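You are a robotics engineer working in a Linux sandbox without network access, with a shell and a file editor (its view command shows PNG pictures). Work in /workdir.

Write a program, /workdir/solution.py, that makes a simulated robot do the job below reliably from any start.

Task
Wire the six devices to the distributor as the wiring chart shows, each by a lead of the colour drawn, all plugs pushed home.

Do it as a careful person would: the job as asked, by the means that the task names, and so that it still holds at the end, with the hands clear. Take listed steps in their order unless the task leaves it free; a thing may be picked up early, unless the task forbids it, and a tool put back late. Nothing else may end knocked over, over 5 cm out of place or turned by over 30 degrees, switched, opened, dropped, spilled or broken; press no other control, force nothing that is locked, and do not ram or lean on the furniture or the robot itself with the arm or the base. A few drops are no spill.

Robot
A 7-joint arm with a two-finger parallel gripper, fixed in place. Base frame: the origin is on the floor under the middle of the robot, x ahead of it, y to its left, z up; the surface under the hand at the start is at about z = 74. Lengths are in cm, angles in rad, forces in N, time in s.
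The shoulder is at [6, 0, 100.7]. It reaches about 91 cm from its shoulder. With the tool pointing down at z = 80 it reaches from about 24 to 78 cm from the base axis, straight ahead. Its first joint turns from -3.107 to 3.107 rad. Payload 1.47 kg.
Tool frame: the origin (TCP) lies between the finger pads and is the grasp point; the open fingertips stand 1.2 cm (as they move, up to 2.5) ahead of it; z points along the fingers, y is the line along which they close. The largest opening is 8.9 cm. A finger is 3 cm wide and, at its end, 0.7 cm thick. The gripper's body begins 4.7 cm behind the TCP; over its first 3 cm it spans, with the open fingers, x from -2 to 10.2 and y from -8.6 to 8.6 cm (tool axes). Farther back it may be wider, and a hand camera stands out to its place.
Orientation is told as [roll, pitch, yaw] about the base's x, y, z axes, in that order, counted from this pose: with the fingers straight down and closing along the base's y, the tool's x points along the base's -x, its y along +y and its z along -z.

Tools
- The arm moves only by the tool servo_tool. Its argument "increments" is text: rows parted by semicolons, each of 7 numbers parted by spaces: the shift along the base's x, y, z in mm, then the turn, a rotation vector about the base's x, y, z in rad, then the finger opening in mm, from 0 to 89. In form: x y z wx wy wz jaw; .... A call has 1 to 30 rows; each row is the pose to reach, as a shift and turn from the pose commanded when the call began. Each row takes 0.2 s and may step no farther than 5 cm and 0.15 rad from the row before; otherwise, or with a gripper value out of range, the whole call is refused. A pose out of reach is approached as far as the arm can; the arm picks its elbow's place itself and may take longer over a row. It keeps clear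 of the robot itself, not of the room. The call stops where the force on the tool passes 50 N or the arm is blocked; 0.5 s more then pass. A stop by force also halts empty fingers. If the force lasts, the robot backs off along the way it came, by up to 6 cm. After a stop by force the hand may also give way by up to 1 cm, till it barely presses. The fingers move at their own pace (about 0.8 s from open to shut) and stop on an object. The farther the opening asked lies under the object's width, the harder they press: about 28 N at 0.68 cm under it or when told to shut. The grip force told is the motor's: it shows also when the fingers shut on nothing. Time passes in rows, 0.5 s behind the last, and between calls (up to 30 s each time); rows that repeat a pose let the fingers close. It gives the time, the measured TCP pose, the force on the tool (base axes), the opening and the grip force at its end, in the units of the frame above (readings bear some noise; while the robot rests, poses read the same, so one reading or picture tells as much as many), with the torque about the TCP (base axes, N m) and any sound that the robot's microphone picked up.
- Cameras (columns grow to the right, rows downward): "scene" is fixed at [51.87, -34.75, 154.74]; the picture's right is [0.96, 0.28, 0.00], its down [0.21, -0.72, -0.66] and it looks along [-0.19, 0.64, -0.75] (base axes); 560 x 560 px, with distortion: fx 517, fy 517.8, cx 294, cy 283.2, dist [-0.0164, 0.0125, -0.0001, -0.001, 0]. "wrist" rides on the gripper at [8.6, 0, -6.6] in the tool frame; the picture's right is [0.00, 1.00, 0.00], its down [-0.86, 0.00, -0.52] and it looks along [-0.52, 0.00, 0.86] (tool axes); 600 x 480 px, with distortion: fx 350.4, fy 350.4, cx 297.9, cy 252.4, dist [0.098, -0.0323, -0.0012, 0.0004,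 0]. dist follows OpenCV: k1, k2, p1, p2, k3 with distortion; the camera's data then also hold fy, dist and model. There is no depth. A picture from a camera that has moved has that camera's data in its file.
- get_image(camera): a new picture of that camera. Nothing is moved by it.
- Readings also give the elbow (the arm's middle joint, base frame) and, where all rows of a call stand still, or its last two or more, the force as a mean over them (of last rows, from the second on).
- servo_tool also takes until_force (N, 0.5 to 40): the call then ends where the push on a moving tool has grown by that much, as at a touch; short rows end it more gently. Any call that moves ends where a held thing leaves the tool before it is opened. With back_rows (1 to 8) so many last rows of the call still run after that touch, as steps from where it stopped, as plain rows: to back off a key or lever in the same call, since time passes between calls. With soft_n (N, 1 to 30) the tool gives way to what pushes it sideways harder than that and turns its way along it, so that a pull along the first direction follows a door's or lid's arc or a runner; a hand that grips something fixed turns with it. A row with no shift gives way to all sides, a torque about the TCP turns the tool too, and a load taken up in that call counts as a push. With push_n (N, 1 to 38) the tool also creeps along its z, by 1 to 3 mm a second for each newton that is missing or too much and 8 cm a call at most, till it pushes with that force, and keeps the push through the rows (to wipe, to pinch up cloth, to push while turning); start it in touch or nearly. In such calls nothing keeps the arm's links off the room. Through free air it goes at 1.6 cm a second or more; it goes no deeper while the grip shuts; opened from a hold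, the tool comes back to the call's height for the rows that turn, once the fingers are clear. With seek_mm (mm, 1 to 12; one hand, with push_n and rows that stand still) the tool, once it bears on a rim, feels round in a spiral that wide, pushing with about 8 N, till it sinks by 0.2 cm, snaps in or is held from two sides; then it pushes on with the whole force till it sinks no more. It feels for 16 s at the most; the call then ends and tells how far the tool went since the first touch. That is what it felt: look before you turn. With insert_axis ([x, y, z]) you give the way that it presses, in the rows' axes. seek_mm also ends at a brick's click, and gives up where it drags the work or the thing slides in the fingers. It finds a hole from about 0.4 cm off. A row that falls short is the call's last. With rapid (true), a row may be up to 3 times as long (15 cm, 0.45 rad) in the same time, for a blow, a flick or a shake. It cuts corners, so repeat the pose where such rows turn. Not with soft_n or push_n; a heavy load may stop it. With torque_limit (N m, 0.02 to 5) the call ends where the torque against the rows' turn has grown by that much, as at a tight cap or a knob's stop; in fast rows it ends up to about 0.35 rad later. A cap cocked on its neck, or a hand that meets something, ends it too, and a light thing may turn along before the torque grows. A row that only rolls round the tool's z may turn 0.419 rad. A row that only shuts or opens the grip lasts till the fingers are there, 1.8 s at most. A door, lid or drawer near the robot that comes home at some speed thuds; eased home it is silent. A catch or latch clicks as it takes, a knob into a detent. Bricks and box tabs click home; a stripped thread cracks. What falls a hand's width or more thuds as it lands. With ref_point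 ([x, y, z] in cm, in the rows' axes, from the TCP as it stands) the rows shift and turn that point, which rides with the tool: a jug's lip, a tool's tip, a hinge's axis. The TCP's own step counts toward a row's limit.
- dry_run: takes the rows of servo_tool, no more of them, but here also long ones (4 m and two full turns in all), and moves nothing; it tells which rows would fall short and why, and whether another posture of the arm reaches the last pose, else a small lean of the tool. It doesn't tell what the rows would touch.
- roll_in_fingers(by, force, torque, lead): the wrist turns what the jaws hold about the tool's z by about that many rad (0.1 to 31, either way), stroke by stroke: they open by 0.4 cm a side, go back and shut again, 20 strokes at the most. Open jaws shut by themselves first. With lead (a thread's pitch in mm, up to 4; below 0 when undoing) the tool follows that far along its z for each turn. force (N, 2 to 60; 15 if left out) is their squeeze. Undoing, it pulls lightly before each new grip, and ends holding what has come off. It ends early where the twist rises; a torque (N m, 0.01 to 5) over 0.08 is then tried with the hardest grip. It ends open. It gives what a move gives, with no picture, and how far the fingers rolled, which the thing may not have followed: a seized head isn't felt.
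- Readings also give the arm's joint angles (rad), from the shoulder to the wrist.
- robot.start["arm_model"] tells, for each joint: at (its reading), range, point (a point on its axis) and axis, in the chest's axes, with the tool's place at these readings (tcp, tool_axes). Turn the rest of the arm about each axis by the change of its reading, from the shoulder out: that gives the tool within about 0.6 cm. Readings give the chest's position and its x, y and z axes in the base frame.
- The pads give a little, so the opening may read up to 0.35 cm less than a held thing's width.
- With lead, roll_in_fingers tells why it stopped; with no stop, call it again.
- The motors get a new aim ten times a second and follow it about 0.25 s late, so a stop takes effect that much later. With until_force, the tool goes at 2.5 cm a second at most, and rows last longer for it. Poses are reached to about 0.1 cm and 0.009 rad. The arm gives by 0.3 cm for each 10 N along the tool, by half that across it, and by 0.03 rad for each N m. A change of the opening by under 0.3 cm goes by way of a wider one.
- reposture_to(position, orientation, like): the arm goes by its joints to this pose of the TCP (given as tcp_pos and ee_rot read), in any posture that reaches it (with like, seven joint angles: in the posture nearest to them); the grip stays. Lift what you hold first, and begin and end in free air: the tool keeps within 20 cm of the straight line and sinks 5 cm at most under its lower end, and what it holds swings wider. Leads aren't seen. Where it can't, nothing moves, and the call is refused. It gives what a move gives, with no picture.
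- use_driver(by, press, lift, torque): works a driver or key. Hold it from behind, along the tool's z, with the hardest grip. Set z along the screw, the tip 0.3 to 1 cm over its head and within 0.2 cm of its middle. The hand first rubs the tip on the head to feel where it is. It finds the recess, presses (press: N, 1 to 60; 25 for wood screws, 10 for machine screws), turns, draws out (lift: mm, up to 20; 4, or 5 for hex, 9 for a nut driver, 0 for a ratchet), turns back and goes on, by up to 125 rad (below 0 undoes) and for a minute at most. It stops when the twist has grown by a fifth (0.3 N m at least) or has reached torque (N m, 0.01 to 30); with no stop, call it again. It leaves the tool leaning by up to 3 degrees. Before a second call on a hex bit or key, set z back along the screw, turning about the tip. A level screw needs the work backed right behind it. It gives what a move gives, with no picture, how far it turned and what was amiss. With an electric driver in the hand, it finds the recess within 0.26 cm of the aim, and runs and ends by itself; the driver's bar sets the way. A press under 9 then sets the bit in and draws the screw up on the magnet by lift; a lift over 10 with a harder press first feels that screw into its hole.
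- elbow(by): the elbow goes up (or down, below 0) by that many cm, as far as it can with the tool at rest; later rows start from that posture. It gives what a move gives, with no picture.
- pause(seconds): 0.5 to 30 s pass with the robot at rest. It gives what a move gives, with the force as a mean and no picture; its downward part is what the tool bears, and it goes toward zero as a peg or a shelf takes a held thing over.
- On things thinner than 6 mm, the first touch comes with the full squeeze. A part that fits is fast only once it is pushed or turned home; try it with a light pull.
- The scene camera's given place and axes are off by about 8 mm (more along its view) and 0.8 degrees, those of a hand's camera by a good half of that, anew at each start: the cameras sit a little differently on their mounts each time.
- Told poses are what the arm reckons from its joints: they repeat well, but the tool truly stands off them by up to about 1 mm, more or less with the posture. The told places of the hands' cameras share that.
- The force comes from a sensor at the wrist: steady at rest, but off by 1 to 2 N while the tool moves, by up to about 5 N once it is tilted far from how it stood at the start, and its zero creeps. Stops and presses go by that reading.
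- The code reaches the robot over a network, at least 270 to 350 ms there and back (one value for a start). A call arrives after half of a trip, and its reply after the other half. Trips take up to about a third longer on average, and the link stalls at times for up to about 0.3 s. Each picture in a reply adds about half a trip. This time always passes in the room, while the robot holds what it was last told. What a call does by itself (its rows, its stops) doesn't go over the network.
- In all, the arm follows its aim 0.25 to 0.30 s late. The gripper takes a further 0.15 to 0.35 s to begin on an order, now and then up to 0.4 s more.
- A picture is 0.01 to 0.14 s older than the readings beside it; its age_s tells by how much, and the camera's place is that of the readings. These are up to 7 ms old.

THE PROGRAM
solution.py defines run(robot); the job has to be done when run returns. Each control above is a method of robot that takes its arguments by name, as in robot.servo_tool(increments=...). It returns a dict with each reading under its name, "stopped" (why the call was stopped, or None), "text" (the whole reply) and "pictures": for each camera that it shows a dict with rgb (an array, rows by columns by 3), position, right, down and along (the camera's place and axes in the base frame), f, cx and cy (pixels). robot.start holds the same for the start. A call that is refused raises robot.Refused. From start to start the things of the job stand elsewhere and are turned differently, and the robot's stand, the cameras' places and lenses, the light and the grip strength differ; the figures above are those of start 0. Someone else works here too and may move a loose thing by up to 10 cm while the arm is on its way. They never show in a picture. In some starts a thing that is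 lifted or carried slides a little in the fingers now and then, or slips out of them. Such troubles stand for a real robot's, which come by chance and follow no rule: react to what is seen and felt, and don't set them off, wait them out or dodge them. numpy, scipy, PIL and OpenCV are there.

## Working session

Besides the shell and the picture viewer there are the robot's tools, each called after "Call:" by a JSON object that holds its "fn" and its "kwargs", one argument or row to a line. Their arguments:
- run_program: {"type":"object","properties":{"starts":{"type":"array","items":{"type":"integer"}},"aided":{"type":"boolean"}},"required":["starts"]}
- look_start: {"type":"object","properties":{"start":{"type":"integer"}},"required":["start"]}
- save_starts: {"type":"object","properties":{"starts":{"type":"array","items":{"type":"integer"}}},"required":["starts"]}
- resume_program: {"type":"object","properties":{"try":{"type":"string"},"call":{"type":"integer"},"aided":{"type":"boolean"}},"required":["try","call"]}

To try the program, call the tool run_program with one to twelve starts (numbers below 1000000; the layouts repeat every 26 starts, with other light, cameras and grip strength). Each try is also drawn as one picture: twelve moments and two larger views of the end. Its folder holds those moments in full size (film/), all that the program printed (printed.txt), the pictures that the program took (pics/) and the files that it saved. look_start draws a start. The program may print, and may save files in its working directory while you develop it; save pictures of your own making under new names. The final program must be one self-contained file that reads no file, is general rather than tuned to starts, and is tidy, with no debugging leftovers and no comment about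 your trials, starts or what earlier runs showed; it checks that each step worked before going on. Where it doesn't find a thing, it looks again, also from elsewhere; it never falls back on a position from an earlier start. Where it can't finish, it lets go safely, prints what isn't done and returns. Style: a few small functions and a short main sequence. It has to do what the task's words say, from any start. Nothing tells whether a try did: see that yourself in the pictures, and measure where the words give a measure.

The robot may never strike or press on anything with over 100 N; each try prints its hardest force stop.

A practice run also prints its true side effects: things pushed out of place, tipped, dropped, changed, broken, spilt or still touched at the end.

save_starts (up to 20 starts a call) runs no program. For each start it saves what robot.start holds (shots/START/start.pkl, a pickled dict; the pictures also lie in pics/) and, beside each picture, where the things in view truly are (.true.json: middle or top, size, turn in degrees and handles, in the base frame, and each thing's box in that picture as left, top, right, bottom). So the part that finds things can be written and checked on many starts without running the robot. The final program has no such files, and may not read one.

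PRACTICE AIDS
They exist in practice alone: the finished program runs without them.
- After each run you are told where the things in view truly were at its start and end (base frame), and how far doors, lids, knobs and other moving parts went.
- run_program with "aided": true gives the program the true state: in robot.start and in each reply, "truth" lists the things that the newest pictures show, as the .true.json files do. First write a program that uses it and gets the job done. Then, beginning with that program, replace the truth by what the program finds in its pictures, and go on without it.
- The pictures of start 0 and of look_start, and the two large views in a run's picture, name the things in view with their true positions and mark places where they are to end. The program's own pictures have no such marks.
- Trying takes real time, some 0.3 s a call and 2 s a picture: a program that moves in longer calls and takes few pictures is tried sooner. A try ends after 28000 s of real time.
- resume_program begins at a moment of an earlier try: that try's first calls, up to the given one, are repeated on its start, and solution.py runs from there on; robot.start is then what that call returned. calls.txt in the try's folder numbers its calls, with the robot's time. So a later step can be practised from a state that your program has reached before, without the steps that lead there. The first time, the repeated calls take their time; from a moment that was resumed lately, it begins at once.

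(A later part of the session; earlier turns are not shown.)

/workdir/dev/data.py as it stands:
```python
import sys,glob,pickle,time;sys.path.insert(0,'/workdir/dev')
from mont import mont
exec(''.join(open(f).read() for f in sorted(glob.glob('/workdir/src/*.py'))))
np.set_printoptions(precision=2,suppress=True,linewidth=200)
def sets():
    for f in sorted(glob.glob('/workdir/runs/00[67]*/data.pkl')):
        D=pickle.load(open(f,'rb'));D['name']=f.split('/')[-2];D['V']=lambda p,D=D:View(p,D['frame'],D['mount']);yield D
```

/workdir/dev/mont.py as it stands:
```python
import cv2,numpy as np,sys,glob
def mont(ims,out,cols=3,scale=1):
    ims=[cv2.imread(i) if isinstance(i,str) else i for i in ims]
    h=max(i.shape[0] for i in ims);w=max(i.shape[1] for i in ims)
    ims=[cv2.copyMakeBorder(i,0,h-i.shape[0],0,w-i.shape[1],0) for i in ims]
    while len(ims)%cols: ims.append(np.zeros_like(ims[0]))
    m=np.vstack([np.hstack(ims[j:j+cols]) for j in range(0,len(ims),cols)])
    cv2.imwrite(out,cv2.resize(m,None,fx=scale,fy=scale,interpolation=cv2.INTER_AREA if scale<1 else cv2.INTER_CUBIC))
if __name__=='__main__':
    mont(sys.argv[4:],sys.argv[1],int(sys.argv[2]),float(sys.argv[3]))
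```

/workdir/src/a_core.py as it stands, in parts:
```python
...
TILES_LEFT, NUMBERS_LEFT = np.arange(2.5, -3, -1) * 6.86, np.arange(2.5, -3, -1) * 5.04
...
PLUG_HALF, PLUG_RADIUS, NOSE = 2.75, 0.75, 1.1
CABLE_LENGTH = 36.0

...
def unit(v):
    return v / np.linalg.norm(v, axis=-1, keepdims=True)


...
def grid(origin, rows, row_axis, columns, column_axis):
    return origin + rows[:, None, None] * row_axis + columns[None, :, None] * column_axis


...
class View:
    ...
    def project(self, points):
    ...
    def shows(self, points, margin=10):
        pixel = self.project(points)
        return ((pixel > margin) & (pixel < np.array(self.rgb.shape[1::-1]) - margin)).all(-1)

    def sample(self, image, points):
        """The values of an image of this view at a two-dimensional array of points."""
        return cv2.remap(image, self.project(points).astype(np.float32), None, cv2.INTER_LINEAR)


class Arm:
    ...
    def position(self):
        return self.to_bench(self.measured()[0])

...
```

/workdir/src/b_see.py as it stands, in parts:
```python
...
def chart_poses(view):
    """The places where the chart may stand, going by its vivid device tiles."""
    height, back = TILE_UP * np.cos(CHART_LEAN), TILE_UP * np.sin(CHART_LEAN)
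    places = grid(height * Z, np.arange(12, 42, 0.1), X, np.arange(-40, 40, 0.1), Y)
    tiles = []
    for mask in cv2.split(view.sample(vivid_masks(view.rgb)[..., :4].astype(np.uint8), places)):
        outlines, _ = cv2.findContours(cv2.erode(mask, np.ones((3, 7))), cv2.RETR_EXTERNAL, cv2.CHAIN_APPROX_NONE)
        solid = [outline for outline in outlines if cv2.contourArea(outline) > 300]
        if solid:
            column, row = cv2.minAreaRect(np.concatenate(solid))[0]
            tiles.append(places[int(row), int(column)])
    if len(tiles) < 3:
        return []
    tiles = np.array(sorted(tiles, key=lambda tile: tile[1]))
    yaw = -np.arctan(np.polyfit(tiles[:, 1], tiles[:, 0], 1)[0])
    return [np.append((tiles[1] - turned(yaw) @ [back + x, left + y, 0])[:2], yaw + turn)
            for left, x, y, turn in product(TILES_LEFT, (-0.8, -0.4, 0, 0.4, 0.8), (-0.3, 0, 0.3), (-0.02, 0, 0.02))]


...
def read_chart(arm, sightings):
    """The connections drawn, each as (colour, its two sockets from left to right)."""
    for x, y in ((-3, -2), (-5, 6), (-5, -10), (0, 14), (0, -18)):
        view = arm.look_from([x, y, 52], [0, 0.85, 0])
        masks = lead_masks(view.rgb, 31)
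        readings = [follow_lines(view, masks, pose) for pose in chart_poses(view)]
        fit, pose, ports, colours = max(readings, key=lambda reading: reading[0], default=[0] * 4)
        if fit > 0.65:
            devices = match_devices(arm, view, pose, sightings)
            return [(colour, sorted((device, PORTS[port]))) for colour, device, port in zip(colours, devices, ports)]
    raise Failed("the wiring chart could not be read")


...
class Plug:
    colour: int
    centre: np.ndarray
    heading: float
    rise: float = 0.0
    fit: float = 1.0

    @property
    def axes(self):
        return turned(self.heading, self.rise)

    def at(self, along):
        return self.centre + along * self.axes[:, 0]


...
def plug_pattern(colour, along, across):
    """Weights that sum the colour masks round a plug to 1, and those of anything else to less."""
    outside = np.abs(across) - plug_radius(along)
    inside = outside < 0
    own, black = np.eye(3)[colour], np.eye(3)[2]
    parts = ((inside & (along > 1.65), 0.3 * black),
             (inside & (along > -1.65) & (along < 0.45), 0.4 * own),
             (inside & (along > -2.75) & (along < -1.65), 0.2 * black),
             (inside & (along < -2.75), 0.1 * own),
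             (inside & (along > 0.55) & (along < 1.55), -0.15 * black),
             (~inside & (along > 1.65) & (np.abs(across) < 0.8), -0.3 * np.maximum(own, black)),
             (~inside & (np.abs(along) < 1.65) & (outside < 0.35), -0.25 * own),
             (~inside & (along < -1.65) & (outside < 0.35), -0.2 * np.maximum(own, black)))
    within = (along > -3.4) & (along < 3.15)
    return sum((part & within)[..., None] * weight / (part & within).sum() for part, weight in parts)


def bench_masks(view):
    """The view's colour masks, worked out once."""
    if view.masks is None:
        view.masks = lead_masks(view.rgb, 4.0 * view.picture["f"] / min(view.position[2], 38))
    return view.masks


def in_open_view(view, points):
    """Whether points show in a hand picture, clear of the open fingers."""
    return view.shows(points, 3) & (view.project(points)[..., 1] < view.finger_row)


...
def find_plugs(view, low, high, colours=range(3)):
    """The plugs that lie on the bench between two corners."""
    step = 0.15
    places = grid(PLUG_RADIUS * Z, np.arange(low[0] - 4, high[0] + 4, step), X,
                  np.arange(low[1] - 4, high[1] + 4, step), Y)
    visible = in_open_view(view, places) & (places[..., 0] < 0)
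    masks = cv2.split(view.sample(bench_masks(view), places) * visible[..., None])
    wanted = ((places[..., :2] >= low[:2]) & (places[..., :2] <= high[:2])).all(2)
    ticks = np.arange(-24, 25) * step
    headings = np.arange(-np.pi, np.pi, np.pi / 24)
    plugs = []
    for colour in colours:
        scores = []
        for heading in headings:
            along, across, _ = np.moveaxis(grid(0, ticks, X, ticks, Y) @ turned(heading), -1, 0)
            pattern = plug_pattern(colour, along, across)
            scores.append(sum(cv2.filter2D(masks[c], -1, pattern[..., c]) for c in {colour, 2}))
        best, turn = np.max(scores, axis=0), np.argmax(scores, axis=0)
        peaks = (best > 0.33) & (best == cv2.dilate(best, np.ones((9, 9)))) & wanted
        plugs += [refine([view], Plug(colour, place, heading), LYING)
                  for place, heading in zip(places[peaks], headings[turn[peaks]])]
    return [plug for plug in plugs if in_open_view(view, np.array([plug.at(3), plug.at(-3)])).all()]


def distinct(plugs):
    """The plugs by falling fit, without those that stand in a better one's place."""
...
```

```bash
cd /workdir && python3 - <<'E'
s=open('src/b_see.py').read()
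s=s.replace("product(TILES_LEFT, (-0.8, -0.4, 0, 0.4, 0.8), (-0.3, 0, 0.3), (-0.02, 0, 0.02))]","product(TILES_LEFT, *np.outer([0.3, 0.15, 0.012], [-2, -1, 0, 1, 2]))]")
s=s.replace("if fit > 0.65:","if fit > 0.55:")
s=s.replace("(inside & (along > -1.65) & (along < 0.45), 0.4 * own)","(inside & (along > -1.65) & (along < 0.45) & (np.abs(across) > 0.3), 0.4 * own)")
s=s.replace("    step = 0.15\n    places","    step = 0.2\n    places").replace("np.arange(-24, 25) * step","np.arange(-18, 19) * step").replace("np.pi / 24)","np.pi / 20)")
s=s.replace("    fit: float = 1.0\n","    fit: float = 1.0\n    socket: int = None\n")
open('src/b_see.py','w').write(s)
E
cat > src/c_leads.py <<'E'
# ---------------------------------------------------------------- leads

@dataclass
class Lead:
    ends: tuple
    cable: np.ndarray  # points from the first end to the second


def cable_cover(views, colour, points):
    """How well the views agree that a cable of a colour passes through each point."""
    seen = np.array([in_open_view(view, points) for view in views])
    cover = np.array([view.sample(bench_masks(view), points[None])[0, :, colour] for view in views])
    return ((cover * seen).sum(0) + 0.05) / (seen.sum(0) + 0.1)


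def trace_cable(views, plug, others):
    """Follow a plug's cable by a beam search; give the (cost, path) to each of the other plugs."""
    step, beam = 0.7, 500
    bends = np.array(list(product((0, -0.1, 0.1, -0.25, 0.25, -0.55, 0.55), (0, -0.15, 0.15))))
    paths, cost = plug.at(-PLUG_HALF)[None, None], np.zeros(1)
    angles = np.array([[plug.heading + np.pi, -plug.rise]])
    best = [(np.inf, None)] * len(others)
    for length in np.arange(step, CABLE_LENGTH + 2, step):
        parent = np.repeat(np.arange(len(paths)), len(bends))
        angles = (angles[:, None] + bends).reshape(-1, 2)
        (east, level), (north, up) = np.cos(angles.T), np.sin(angles.T)
        ways = np.c_[east * level, north * level, up]
        points = paths[parent, -1] + step * ways
        landed = points[:, 2] < CABLE_RADIUS
        points[landed, 2], angles[landed, 1] = CABLE_RADIUS, 0
        cost = (cost[:, None] + 2 * (bends ** 2).sum(1)).ravel()
        cost += 1 - cable_cover(views, plug.colour, points) + 0.01 * points[:, 2]
        order = np.argsort(cost)
        cells = np.round(np.c_[points, angles] / [0.4, 0.4, 0.8, 0.25, 0.3]) @ 512.0 ** np.arange(5)
        kept = order[np.sort(np.unique(cells[order], return_index=True)[1])[:beam]]
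        paths = np.hstack([paths[parent[kept]], points[kept, None]])
        angles, cost = angles[kept], cost[kept]
        for index, other in enumerate(others):
            miss = np.linalg.norm(paths[:, -1] - other.at(-PLUG_HALF), axis=1)
            total = cost + 3 * miss + 10 * (1 - ways[kept] @ other.axes[:, 0]) + 1.5 * abs(length - CABLE_LENGTH)
            if total.min() < best[index][0]:
                best[index] = total.min(), paths[total.argmin()]
    return best


def pair_up(views, plugs):
    """The two leads that four plugs of a colour belong to, and how much worse any other pairing is."""
    links = {(first, second): link for first in range(3) for second, link
             in enumerate(trace_cable(views, plugs[first], plugs[first + 1:]), first + 1)}
    pairings = sorted((sum(links[pair][0] for pair in pairs), pairs)
                      for pairs in (((0, 1), (2, 3)), ((0, 2), (1, 3)), ((0, 3), (1, 2))))
    leads = [Lead((plugs[a], plugs[b]), links[a, b][1]) for a, b in pairings[0][1]]
    return leads, pairings[1][0] - pairings[0][0], [links[p][0] for p in pairings[0][1]]


E
sed -i 's/^CABLE_LENGTH = 36.0/CABLE_LENGTH, CABLE_RADIUS = 40.0, 0.23/' src/a_core.py
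cat > dev/viz.py <<'E'
def top_view(views,leads=(),plugs=(),text='',z=0.3,s=0.1):
  places=grid(z*Z,np.arange(2,-38,-s),X,np.arange(55,-52,-s),Y)
  out=np.zeros(places.shape,np.uint8);best=np.full(places.shape[:2],1e9)
  for v in views:
    d=np.abs(places[...,1]-v.position[1])+1e3*~in_open_view(v,places)
    im=v.sample(v.rgb,places);m=d<best;out[m]=im[m];best=np.minimum(best,d)
  out=out[...,::-1].copy()
  px=lambda P:np.c_[(55-P[:,1])/s,(2-P[:,0])/s].round().astype(int)
  for i,l in enumerate(leads):
    for p,q in zip(px(l.cable),l.cable): cv2.circle(out,tuple(p),int(1+q[2]*.7),[(0,0,255),(255,80,0)][i%2],1)
  for p in [e for l in leads for e in l.ends]+list(plugs):
    a,b=px(np.array([p.at(-2.75),p.at(2.75)]));cv2.arrowedLine(out,tuple(a),tuple(b),(255,0,255),1)
    cv2.putText(out,'%d'%(p.fit*100),tuple(a+[6,0]),0,.4,(0,0,200),1)
  cv2.putText(out,text,(5,15),0,0.5,(255,0,0),1)
  return out
E
echo "exec(open('/workdir/dev/viz.py').read())" >> dev/data.py
cat > /tmp/t.py <<'E'
exec(open('dev/data.py').read())
ims=[]
for D in sets():
  t=time.time();P=[];V=[D['V'](p) for p in D['survey']]
  for v in V:
    y=v.position[1];P+=find_plugs(v,np.array([-34,y-19]),np.array([0,y+19]))
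  P=distinct(P)
  print(D['name'],round(time.time()-t,1),[np.array([p.fit for p in P if p.colour==c][:7]) for c in range(3)])
  L=[];t=time.time()
  for c in range(3):
    l,m,cs=pair_up(V,[p for p in P if p.colour==c][:4]);L+=l;print('   ',round(m,1),np.array(cs),[len(x.cable) for x in l],end='')
  print(round(time.time()-t,1))
  ims.append(top_view(V,L,[p for p in P if p.colour==2][4:7],D['name']))
mont(ims[:8],'tmp/m1.png',2,.9)
E
python3 /tmp/t.py
```

```text
006_start27 3.9 [array([0.79, 0.76, 0.76, 0.72, 0.33]), array([0.74, 0.71, 0.68, 0.62]), array([0.82, 0.78, 0.78, 0.73, 0.42, 0.41, 0.4 ])]
    271.2 [6.86 5.36] [58, 58]    42.6 [81.7  82.61] [5, 5]    104.1 [82.07  6.43] [5, 58]3.6
006_start28 3.5 [array([0.75, 0.75, 0.75, 0.74]), array([0.81, 0.78, 0.78, 0.76]), array([0.8 , 0.77, 0.76, 0.74, 0.41, 0.41, 0.39])]
    305.7 [5.71 6.61] [58, 58]    194.2 [8.05 7.12] [59, 58]    147.5 [8.33 5.53] [58, 58]3.5
006_start30 3.8 [array([0.77, 0.77, 0.74, 0.71]), array([0.81, 0.79, 0.79, 0.77]), array([0.8 , 0.8 , 0.79, 0.78, 0.39, 0.37, 0.36])]
    203.0 [80.8  78.39] [5, 6]    79.7 [82.35 85.72] [5, 5]    71.8 [77.33 82.08] [6, 5]3.8
006_start38 3.8 [array([0.73, 0.72, 0.69, 0.66]), array([0.79, 0.78, 0.76, 0.76]), array([0.78, 0.77, 0.76, 0.73, 0.4 , 0.38, 0.34])]
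    182.4 [ 6.27 76.59] [58, 17]    129.2 [ 9.13 82.36] [58, 5]    2.3 [58.63 28.15] [47, 38]4.0
007_start31 3.4 [array([0.77, 0.77, 0.75, 0.74]), array([0.79, 0.78, 0.78, 0.73]), array([0.79, 0.79, 0.78, 0.77, 0.35, 0.35, 0.35])]
    237.0 [ 6.57 82.34] [58, 5]    124.9 [ 6.44 82.34] [58, 5]    34.7 [82.45 84.82] [5, 5]3.1
007_start35 2.8 [array([0.74, 0.73, 0.73, 0.71]), array([0.77, 0.75, 0.75, 0.75]), array([0.78, 0.77, 0.76, 0.7 , 0.34])]
    296.8 [7.88 9.  ] [58, 58]    92.6 [82.23 78.52] [5, 6]    23.9 [ 8.54 81.41] [58, 6]3.5
007_start41 3.6 [array([0.74, 0.72, 0.72, 0.7 ]), array([0.78, 0.78, 0.77, 0.76]), array([0.75, 0.75, 0.75, 0.75, 0.4 , 0.36, 0.33])]
    289.7 [ 5.73 82.23] [58, 6]    197.7 [6.26 5.85] [58, 58]    73.7 [87.09  7.65] [25, 58]3.7
007_start48 4.1 [array([0.75, 0.74, 0.72, 0.68]), array([0.8 , 0.78, 0.77, 0.76]), array([0.8 , 0.77, 0.75, 0.75, 0.43, 0.43, 0.42])]
    209.5 [ 5.28 82.31] [58, 5]    198.3 [6.36 5.76] [58, 58]    168.3 [8.99 7.23] [58, 59]3.6
007_start50 3.3 [array([0.76, 0.75, 0.71, 0.69]), array([0.79, 0.77, 0.76, 0.75]), array([0.77, 0.76, 0.75, 0.71, 0.4 , 0.39, 0.38])]
    191.2 [82.19 82.01] [5, 5]    226.6 [80.09  6.61] [5, 58]    91.8 [ 6.68 81.93] [59, 5]3.7
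007_start51 3.5 [array([0.76, 0.74, 0.72, 0.71]), array([0.78, 0.78, 0.78, 0.75]), array([0.78, 0.77, 0.76, 0.73, 0.38, 0.36, 0.34])]
    226.6 [52.5 81. ] [53, 13]    120.7 [81.34 82.48] [5, 30]    109.4 [ 6.23 81.47] [59, 5]3.8
```

View /workdir/tmp/m1.png

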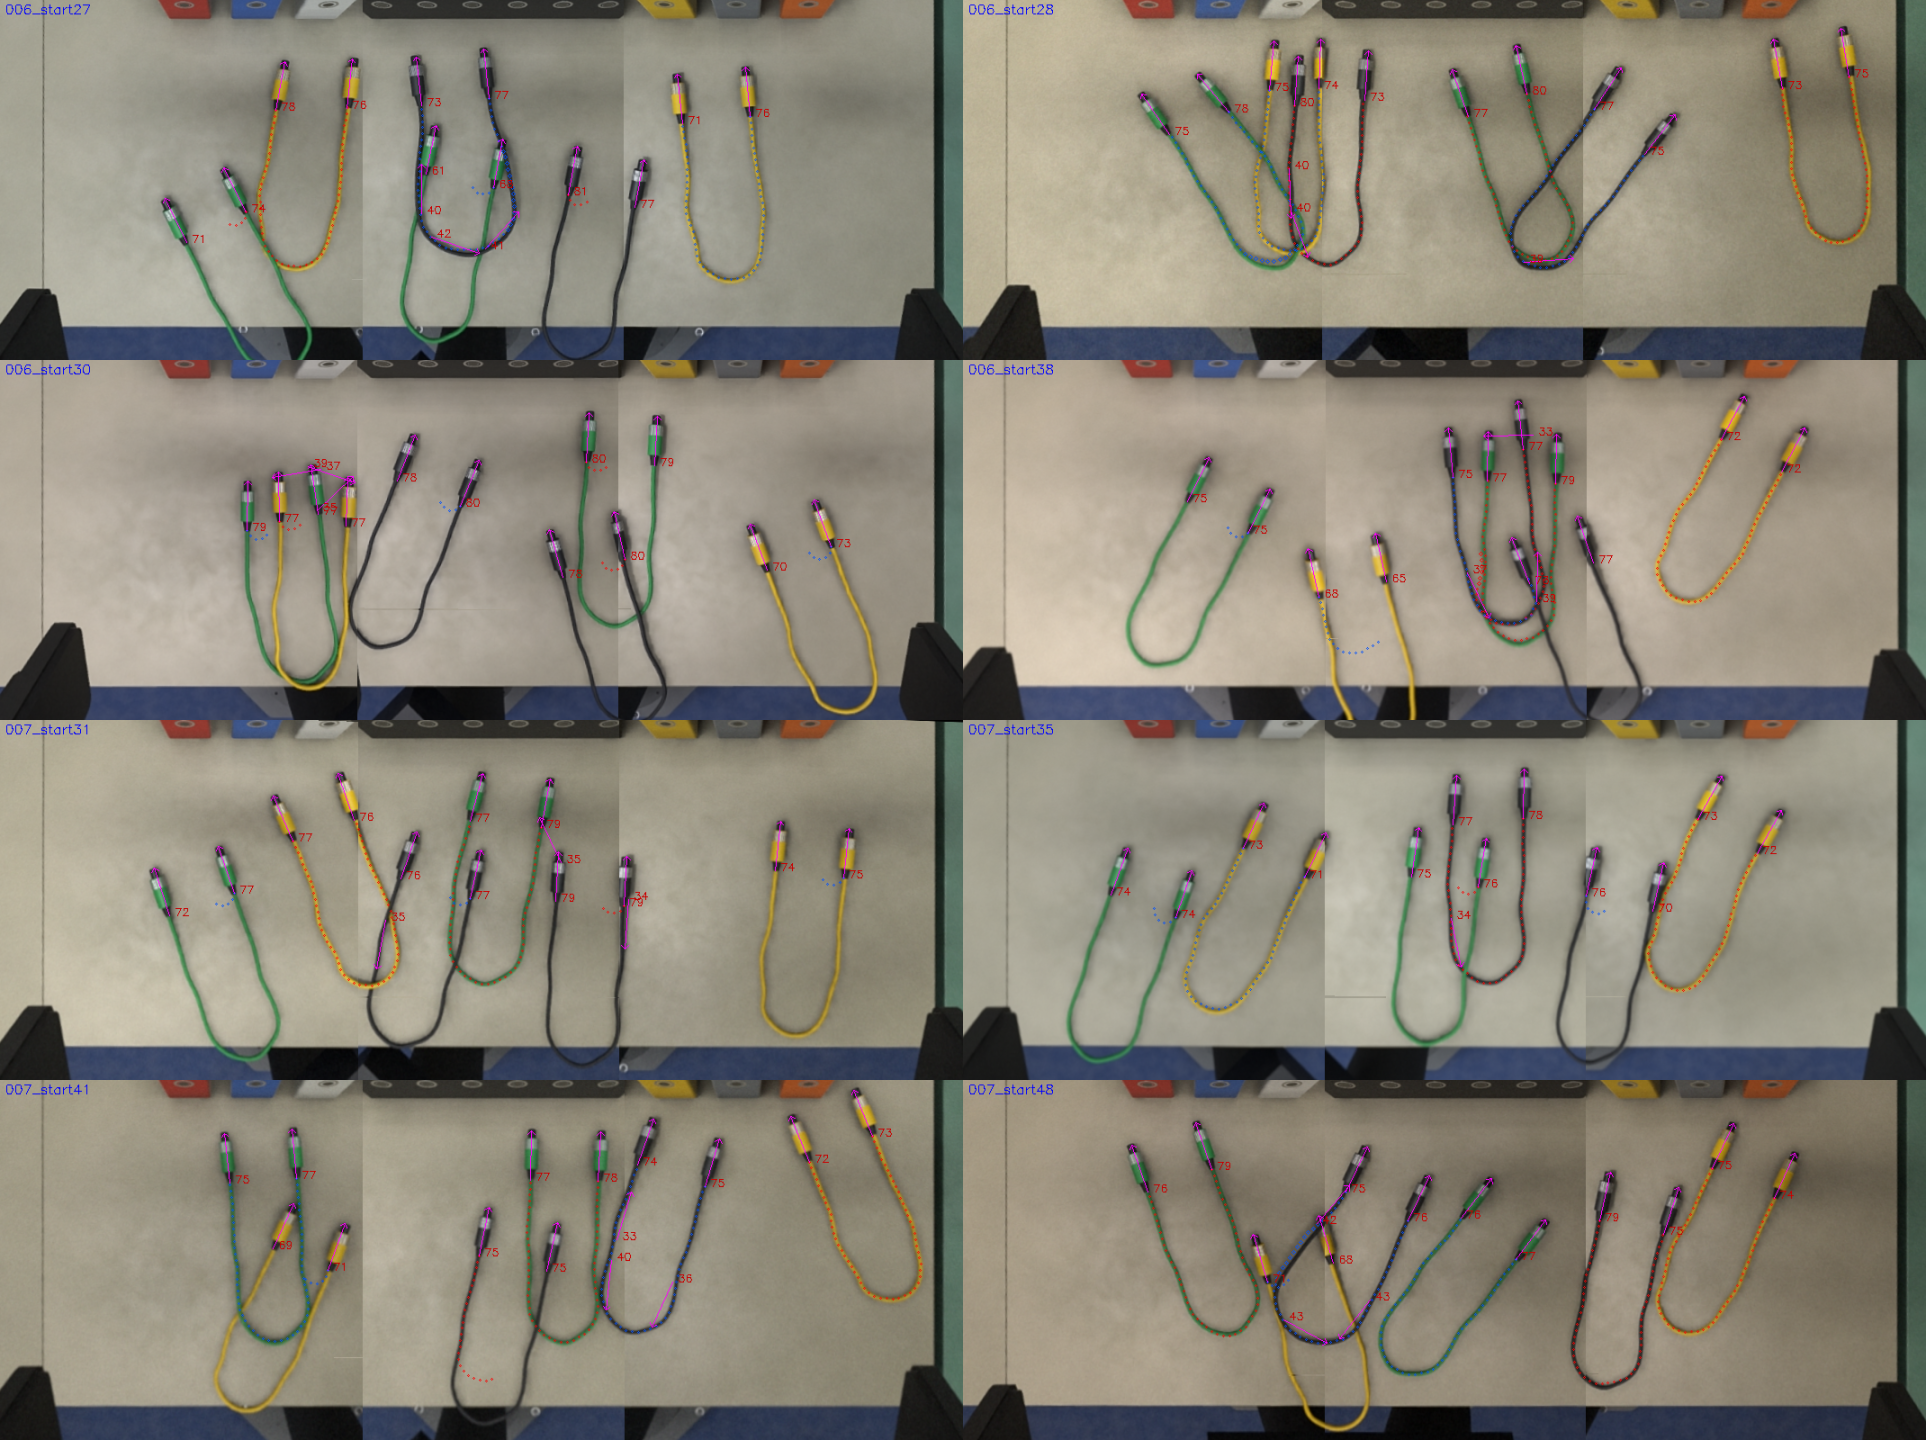

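```bash
cd /workdir && cat > /tmp/t2.py <<'E'
exec(open('dev/data.py').read())
ims=[]
for D in sets():
  im=D['close'][0][1][0]['rgb'][...,::-1].copy();p=D['close'][0][1][0]
  cv2.putText(im,'%s f%d cx%d'%(D['mount'][:3],p['f'],p['cx']),(5,20),0,.6,(0,0,255),2);ims.append(im)
mont(ims[:6],'tmp/m1.png',3,.7)
E
python3 /tmp/t2.py
```

```text
(no output)
```

View /workdir/tmp/m1.png

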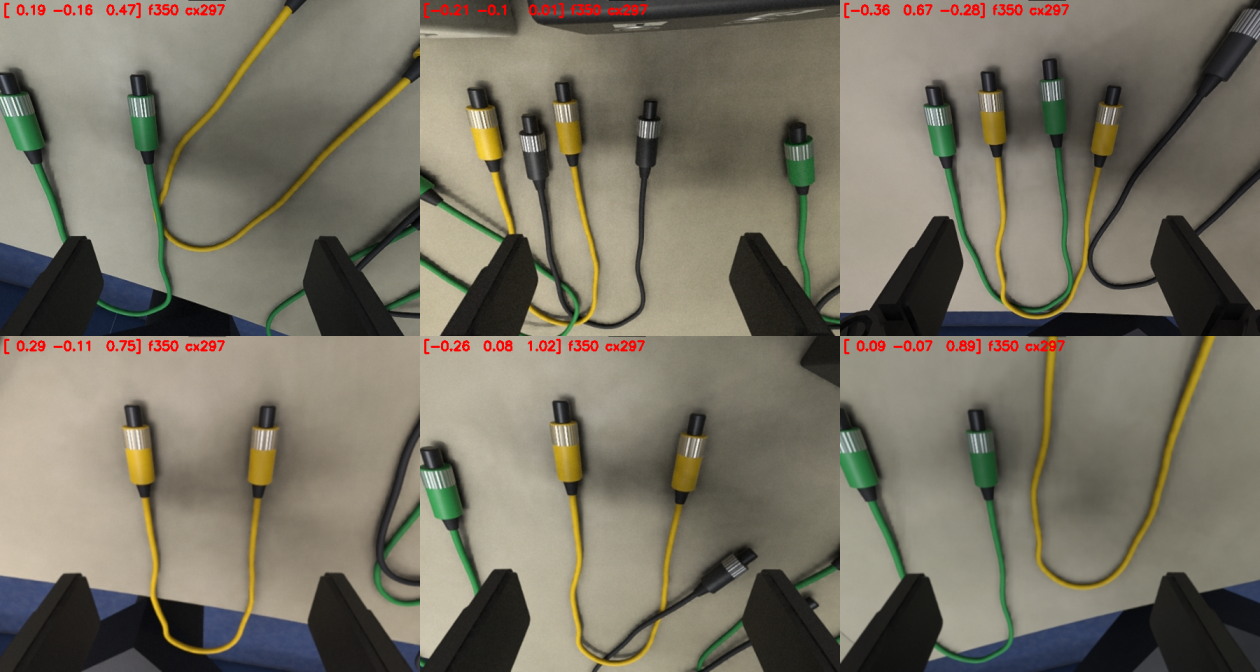

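```bash
cd /workdir && python3 - <<'E'
import re
s=open('src/a_core.py').read()
s=re.sub(r"FINGER_SEEN = .*\n","",s); s=re.sub(r"        self.finger_row = .*\n","",s)
open('src/a_core.py','w').write(s)
s=open('src/b_see.py').read()
s=s.replace("    return view.shows(points, 3) & (view.project(points)[..., 1] < view.finger_row)\n",
"""    right, down = np.moveaxis(view.project(points) / view.rgb.shape[1::-1] - 0.5, -1, 0)
    return (np.maximum(np.abs(right), np.abs(down)) < 0.495) & ((down < 0.11) | (np.abs(right) < 0.2))
""")
open('src/b_see.py','w').write(s)
E
cat > src/c_leads.py <<'E'
# ---------------------------------------------------------------- leads

@dataclass
class Lead:
    ends: tuple
    cable: np.ndarray  # points from the first end to the second
    doubt: float


def cable_cover(views, colour, points):
    """How well the views agree that a cable of a colour passes through each point."""
    seen = np.array([in_open_view(view, points) for view in views])
    cover = np.array([view.sample(bench_masks(view), points[None])[0, :, colour] for view in views])
    return ((cover * seen).sum(0) + 0.03) / (seen.sum(0) + 0.1)


def trace_half(views, plug):
    """The likeliest paths of a plug's half of its cable, with their costs, by a beam search."""
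    steps, beam = 28, 600
    bends = np.array(list(product((0, -0.1, 0.1, -0.25, 0.25, -0.55, 0.55), (0, -0.15, 0.15))))
    paths, cost = plug.at(-PLUG_HALF)[None, None], np.zeros(1)
    angles = np.array([[plug.heading + np.pi, -plug.rise]])
    for _ in range(steps):
        parent = np.repeat(np.arange(len(paths)), len(bends))
        angles = (angles[:, None] + bends).reshape(-1, 2)
        (ahead, level), (left, up) = np.cos(angles.T), np.sin(angles.T)
        points = paths[parent, -1] + np.c_[ahead * level, left * level, up] * CABLE_LENGTH / 2 / steps
        landed = points[:, 2] < CABLE_RADIUS
        points[landed, 2], angles[landed, 1] = CABLE_RADIUS, 0
        cost = (cost[:, None] + 2 * (bends ** 2).sum(1)).ravel()
        cost += 1 - cable_cover(views, plug.colour, points) + 0.01 * points[:, 2]
        order = np.argsort(cost)
        cells = np.round(np.c_[points, angles] / [0.4, 0.4, 0.8, 0.25, 0.3]) @ 512.0 ** np.arange(5)
        kept = order[np.sort(np.unique(cells[order], return_index=True)[1])[:beam]]
        paths = np.hstack([paths[parent[kept]], points[kept, None]])
        angles, cost = angles[kept], cost[kept]
    return paths, cost


def join_halves(first, second):
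    """The best cable that two traced halves make, and its cost."""
    (paths, costs), (others, other_costs) = first, second
    ways, other_ways = (unit(half[:, -1] - half[:, -2]) for half in (paths, others))
    miss = np.linalg.norm((paths[:, None, -1] - others[:, -1]) * [1, 1, 0.3], axis=2)
    total = costs[:, None] + other_costs + 3 * miss + 10 * (1 + ways @ other_ways.T)
    a, b = np.unravel_index(total.argmin(), total.shape)
    return np.vstack([paths[a], others[b, ::-1]]), total.min()


def pair_up(views, plugs):
    """The two leads that best account for the plugs of one colour."""
    halves = [trace_half(views, plug) for plug in plugs]
    leads = {(a, b): Lead((plugs[a], plugs[b]), *join_halves(halves[a], halves[b]))
             for a, b in combinations(range(len(plugs)), 2)}
    pairs = [(leads[first], leads[second]) for first, second in combinations(leads, 2) if not {*first} & {*second}]
    pair_up.all = sorted(pair[0].doubt + pair[1].doubt for pair in pairs)
    return min(pairs, key=lambda pair: pair[0].doubt + pair[1].doubt)


E
sed -i 's/l,m,cs=pair_up(\(.*\));L+=l;.*/l=pair_up(\1);L+=l;print("  ",np.array([x.doubt for x in l]),np.array(pair_up.all),end="")/' /tmp/t.py; python3 /tmp/t.py
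```

```text
006_start27 3.4 [array([0.79, 0.76, 0.76, 0.72, 0.33]), array([0.74, 0.71, 0.68, 0.62]), array([0.82, 0.78, 0.78, 0.73, 0.42, 0.41, 0.4 ])]
   [7.81 5.46] [ 13.27 301.71 310.66]   [7.18 8.78] [ 15.96 104.31 107.9 ]   [20.46  6.23] [ 26.69 115.83 116.93]2.0
006_start28 3.4 [array([0.75, 0.75, 0.75, 0.74]), array([0.81, 0.78, 0.78, 0.76]), array([0.8 , 0.77, 0.76, 0.74, 0.41, 0.39, 0.37])]
   [6.37 7.04] [ 13.41 358.43 359.91]   [7.9  7.23] [ 15.13 189.29 196.35]   [10.69  5.9 ] [ 16.58 134.93 142.48]2.2
006_start30 3.7 [array([0.77, 0.77, 0.74, 0.71]), array([0.81, 0.79, 0.79, 0.77]), array([0.8 , 0.8 , 0.79, 0.78, 0.41, 0.39, 0.37])]
   [5.9  6.31] [ 12.21 362.49 377.5 ]   [6.86 7.51] [ 14.36 218.36 222.03]   [13.37 10.14] [ 23.51 180.84 181.29]2.3
006_start38 3.6 [array([0.73, 0.72, 0.69, 0.66]), array([0.79, 0.78, 0.76, 0.76]), array([0.78, 0.77, 0.76, 0.73, 0.4 , 0.38, 0.34])]
   [ 5.73 13.92] [ 19.66 215.39 222.09]   [7.57 5.99] [ 13.55 250.14 260.29]   [ 7.86 27.48] [ 35.34 113.23 120.59]2.2
007_start31 3.6 [array([0.77, 0.77, 0.75, 0.74]), array([0.79, 0.78, 0.78, 0.73]), array([0.79, 0.79, 0.78, 0.77, 0.35, 0.35, 0.35])]
   [9.61 6.59] [ 16.19 273.91 276.63]   [6.09 6.71] [ 12.8  161.65 165.74]   [17.61 11.35] [ 28.96 138.1  138.71]2.2
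007_start35 3.1 [array([0.74, 0.73, 0.73, 0.71]), array([0.77, 0.75, 0.75, 0.75]), array([0.78, 0.77, 0.76, 0.7 , 0.34])]
   [7.87 5.56] [ 13.43 314.8  321.43]   [5.99 7.52] [ 13.51 219.25 230.37]   [ 8.17 15.74] [ 23.91 102.18 104.04]2.0
007_start41 3.3 [array([0.74, 0.72, 0.72, 0.7 ]), array([0.78, 0.78, 0.77, 0.76]), array([0.75, 0.75, 0.75, 0.75, 0.4 , 0.33])]
   [6.56 6.73] [ 13.3  433.17 439.38]   [6.81 6.03] [ 12.84 201.06 206.53]   [12.61  8.77] [ 21.38 102.77 110.42]2.0
007_start48 3.4 [array([0.75, 0.74, 0.72, 0.68]), array([0.8 , 0.78, 0.77, 0.76]), array([0.8 , 0.77, 0.75, 0.75, 0.42, 0.38, 0.37])]
   [ 5.48 11.11] [ 16.6  223.21 227.96]   [6.66 5.38] [ 12.05 108.96 118.43]   [6.96 9.78] [ 16.74 200.58 201.09]1.9
007_start50 3.7 [array([0.76, 0.75, 0.71, 0.69]), array([0.79, 0.77, 0.76, 0.75]), array([0.77, 0.76, 0.75, 0.71, 0.4 , 0.39, 0.39])]
   [5.88 8.83] [ 14.71 369.   381.45]   [7.14 6.39] [ 13.53 234.28 244.21]   [7.98 7.09] [15.07 75.99 77.69]2.1
007_start51 3.4 [array([0.76, 0.74, 0.72, 0.71]), array([0.78, 0.78, 0.78, 0.75]), array([0.78, 0.77, 0.76, 0.73, 0.4 , 0.38, 0.36])]
   [5.93 6.26] [ 12.19 335.47 346.5 ]   [7.86 7.79] [ 15.65 227.17 232.78]   [ 6.56 18.89] [25.45 82.1  90.89]2.1
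```

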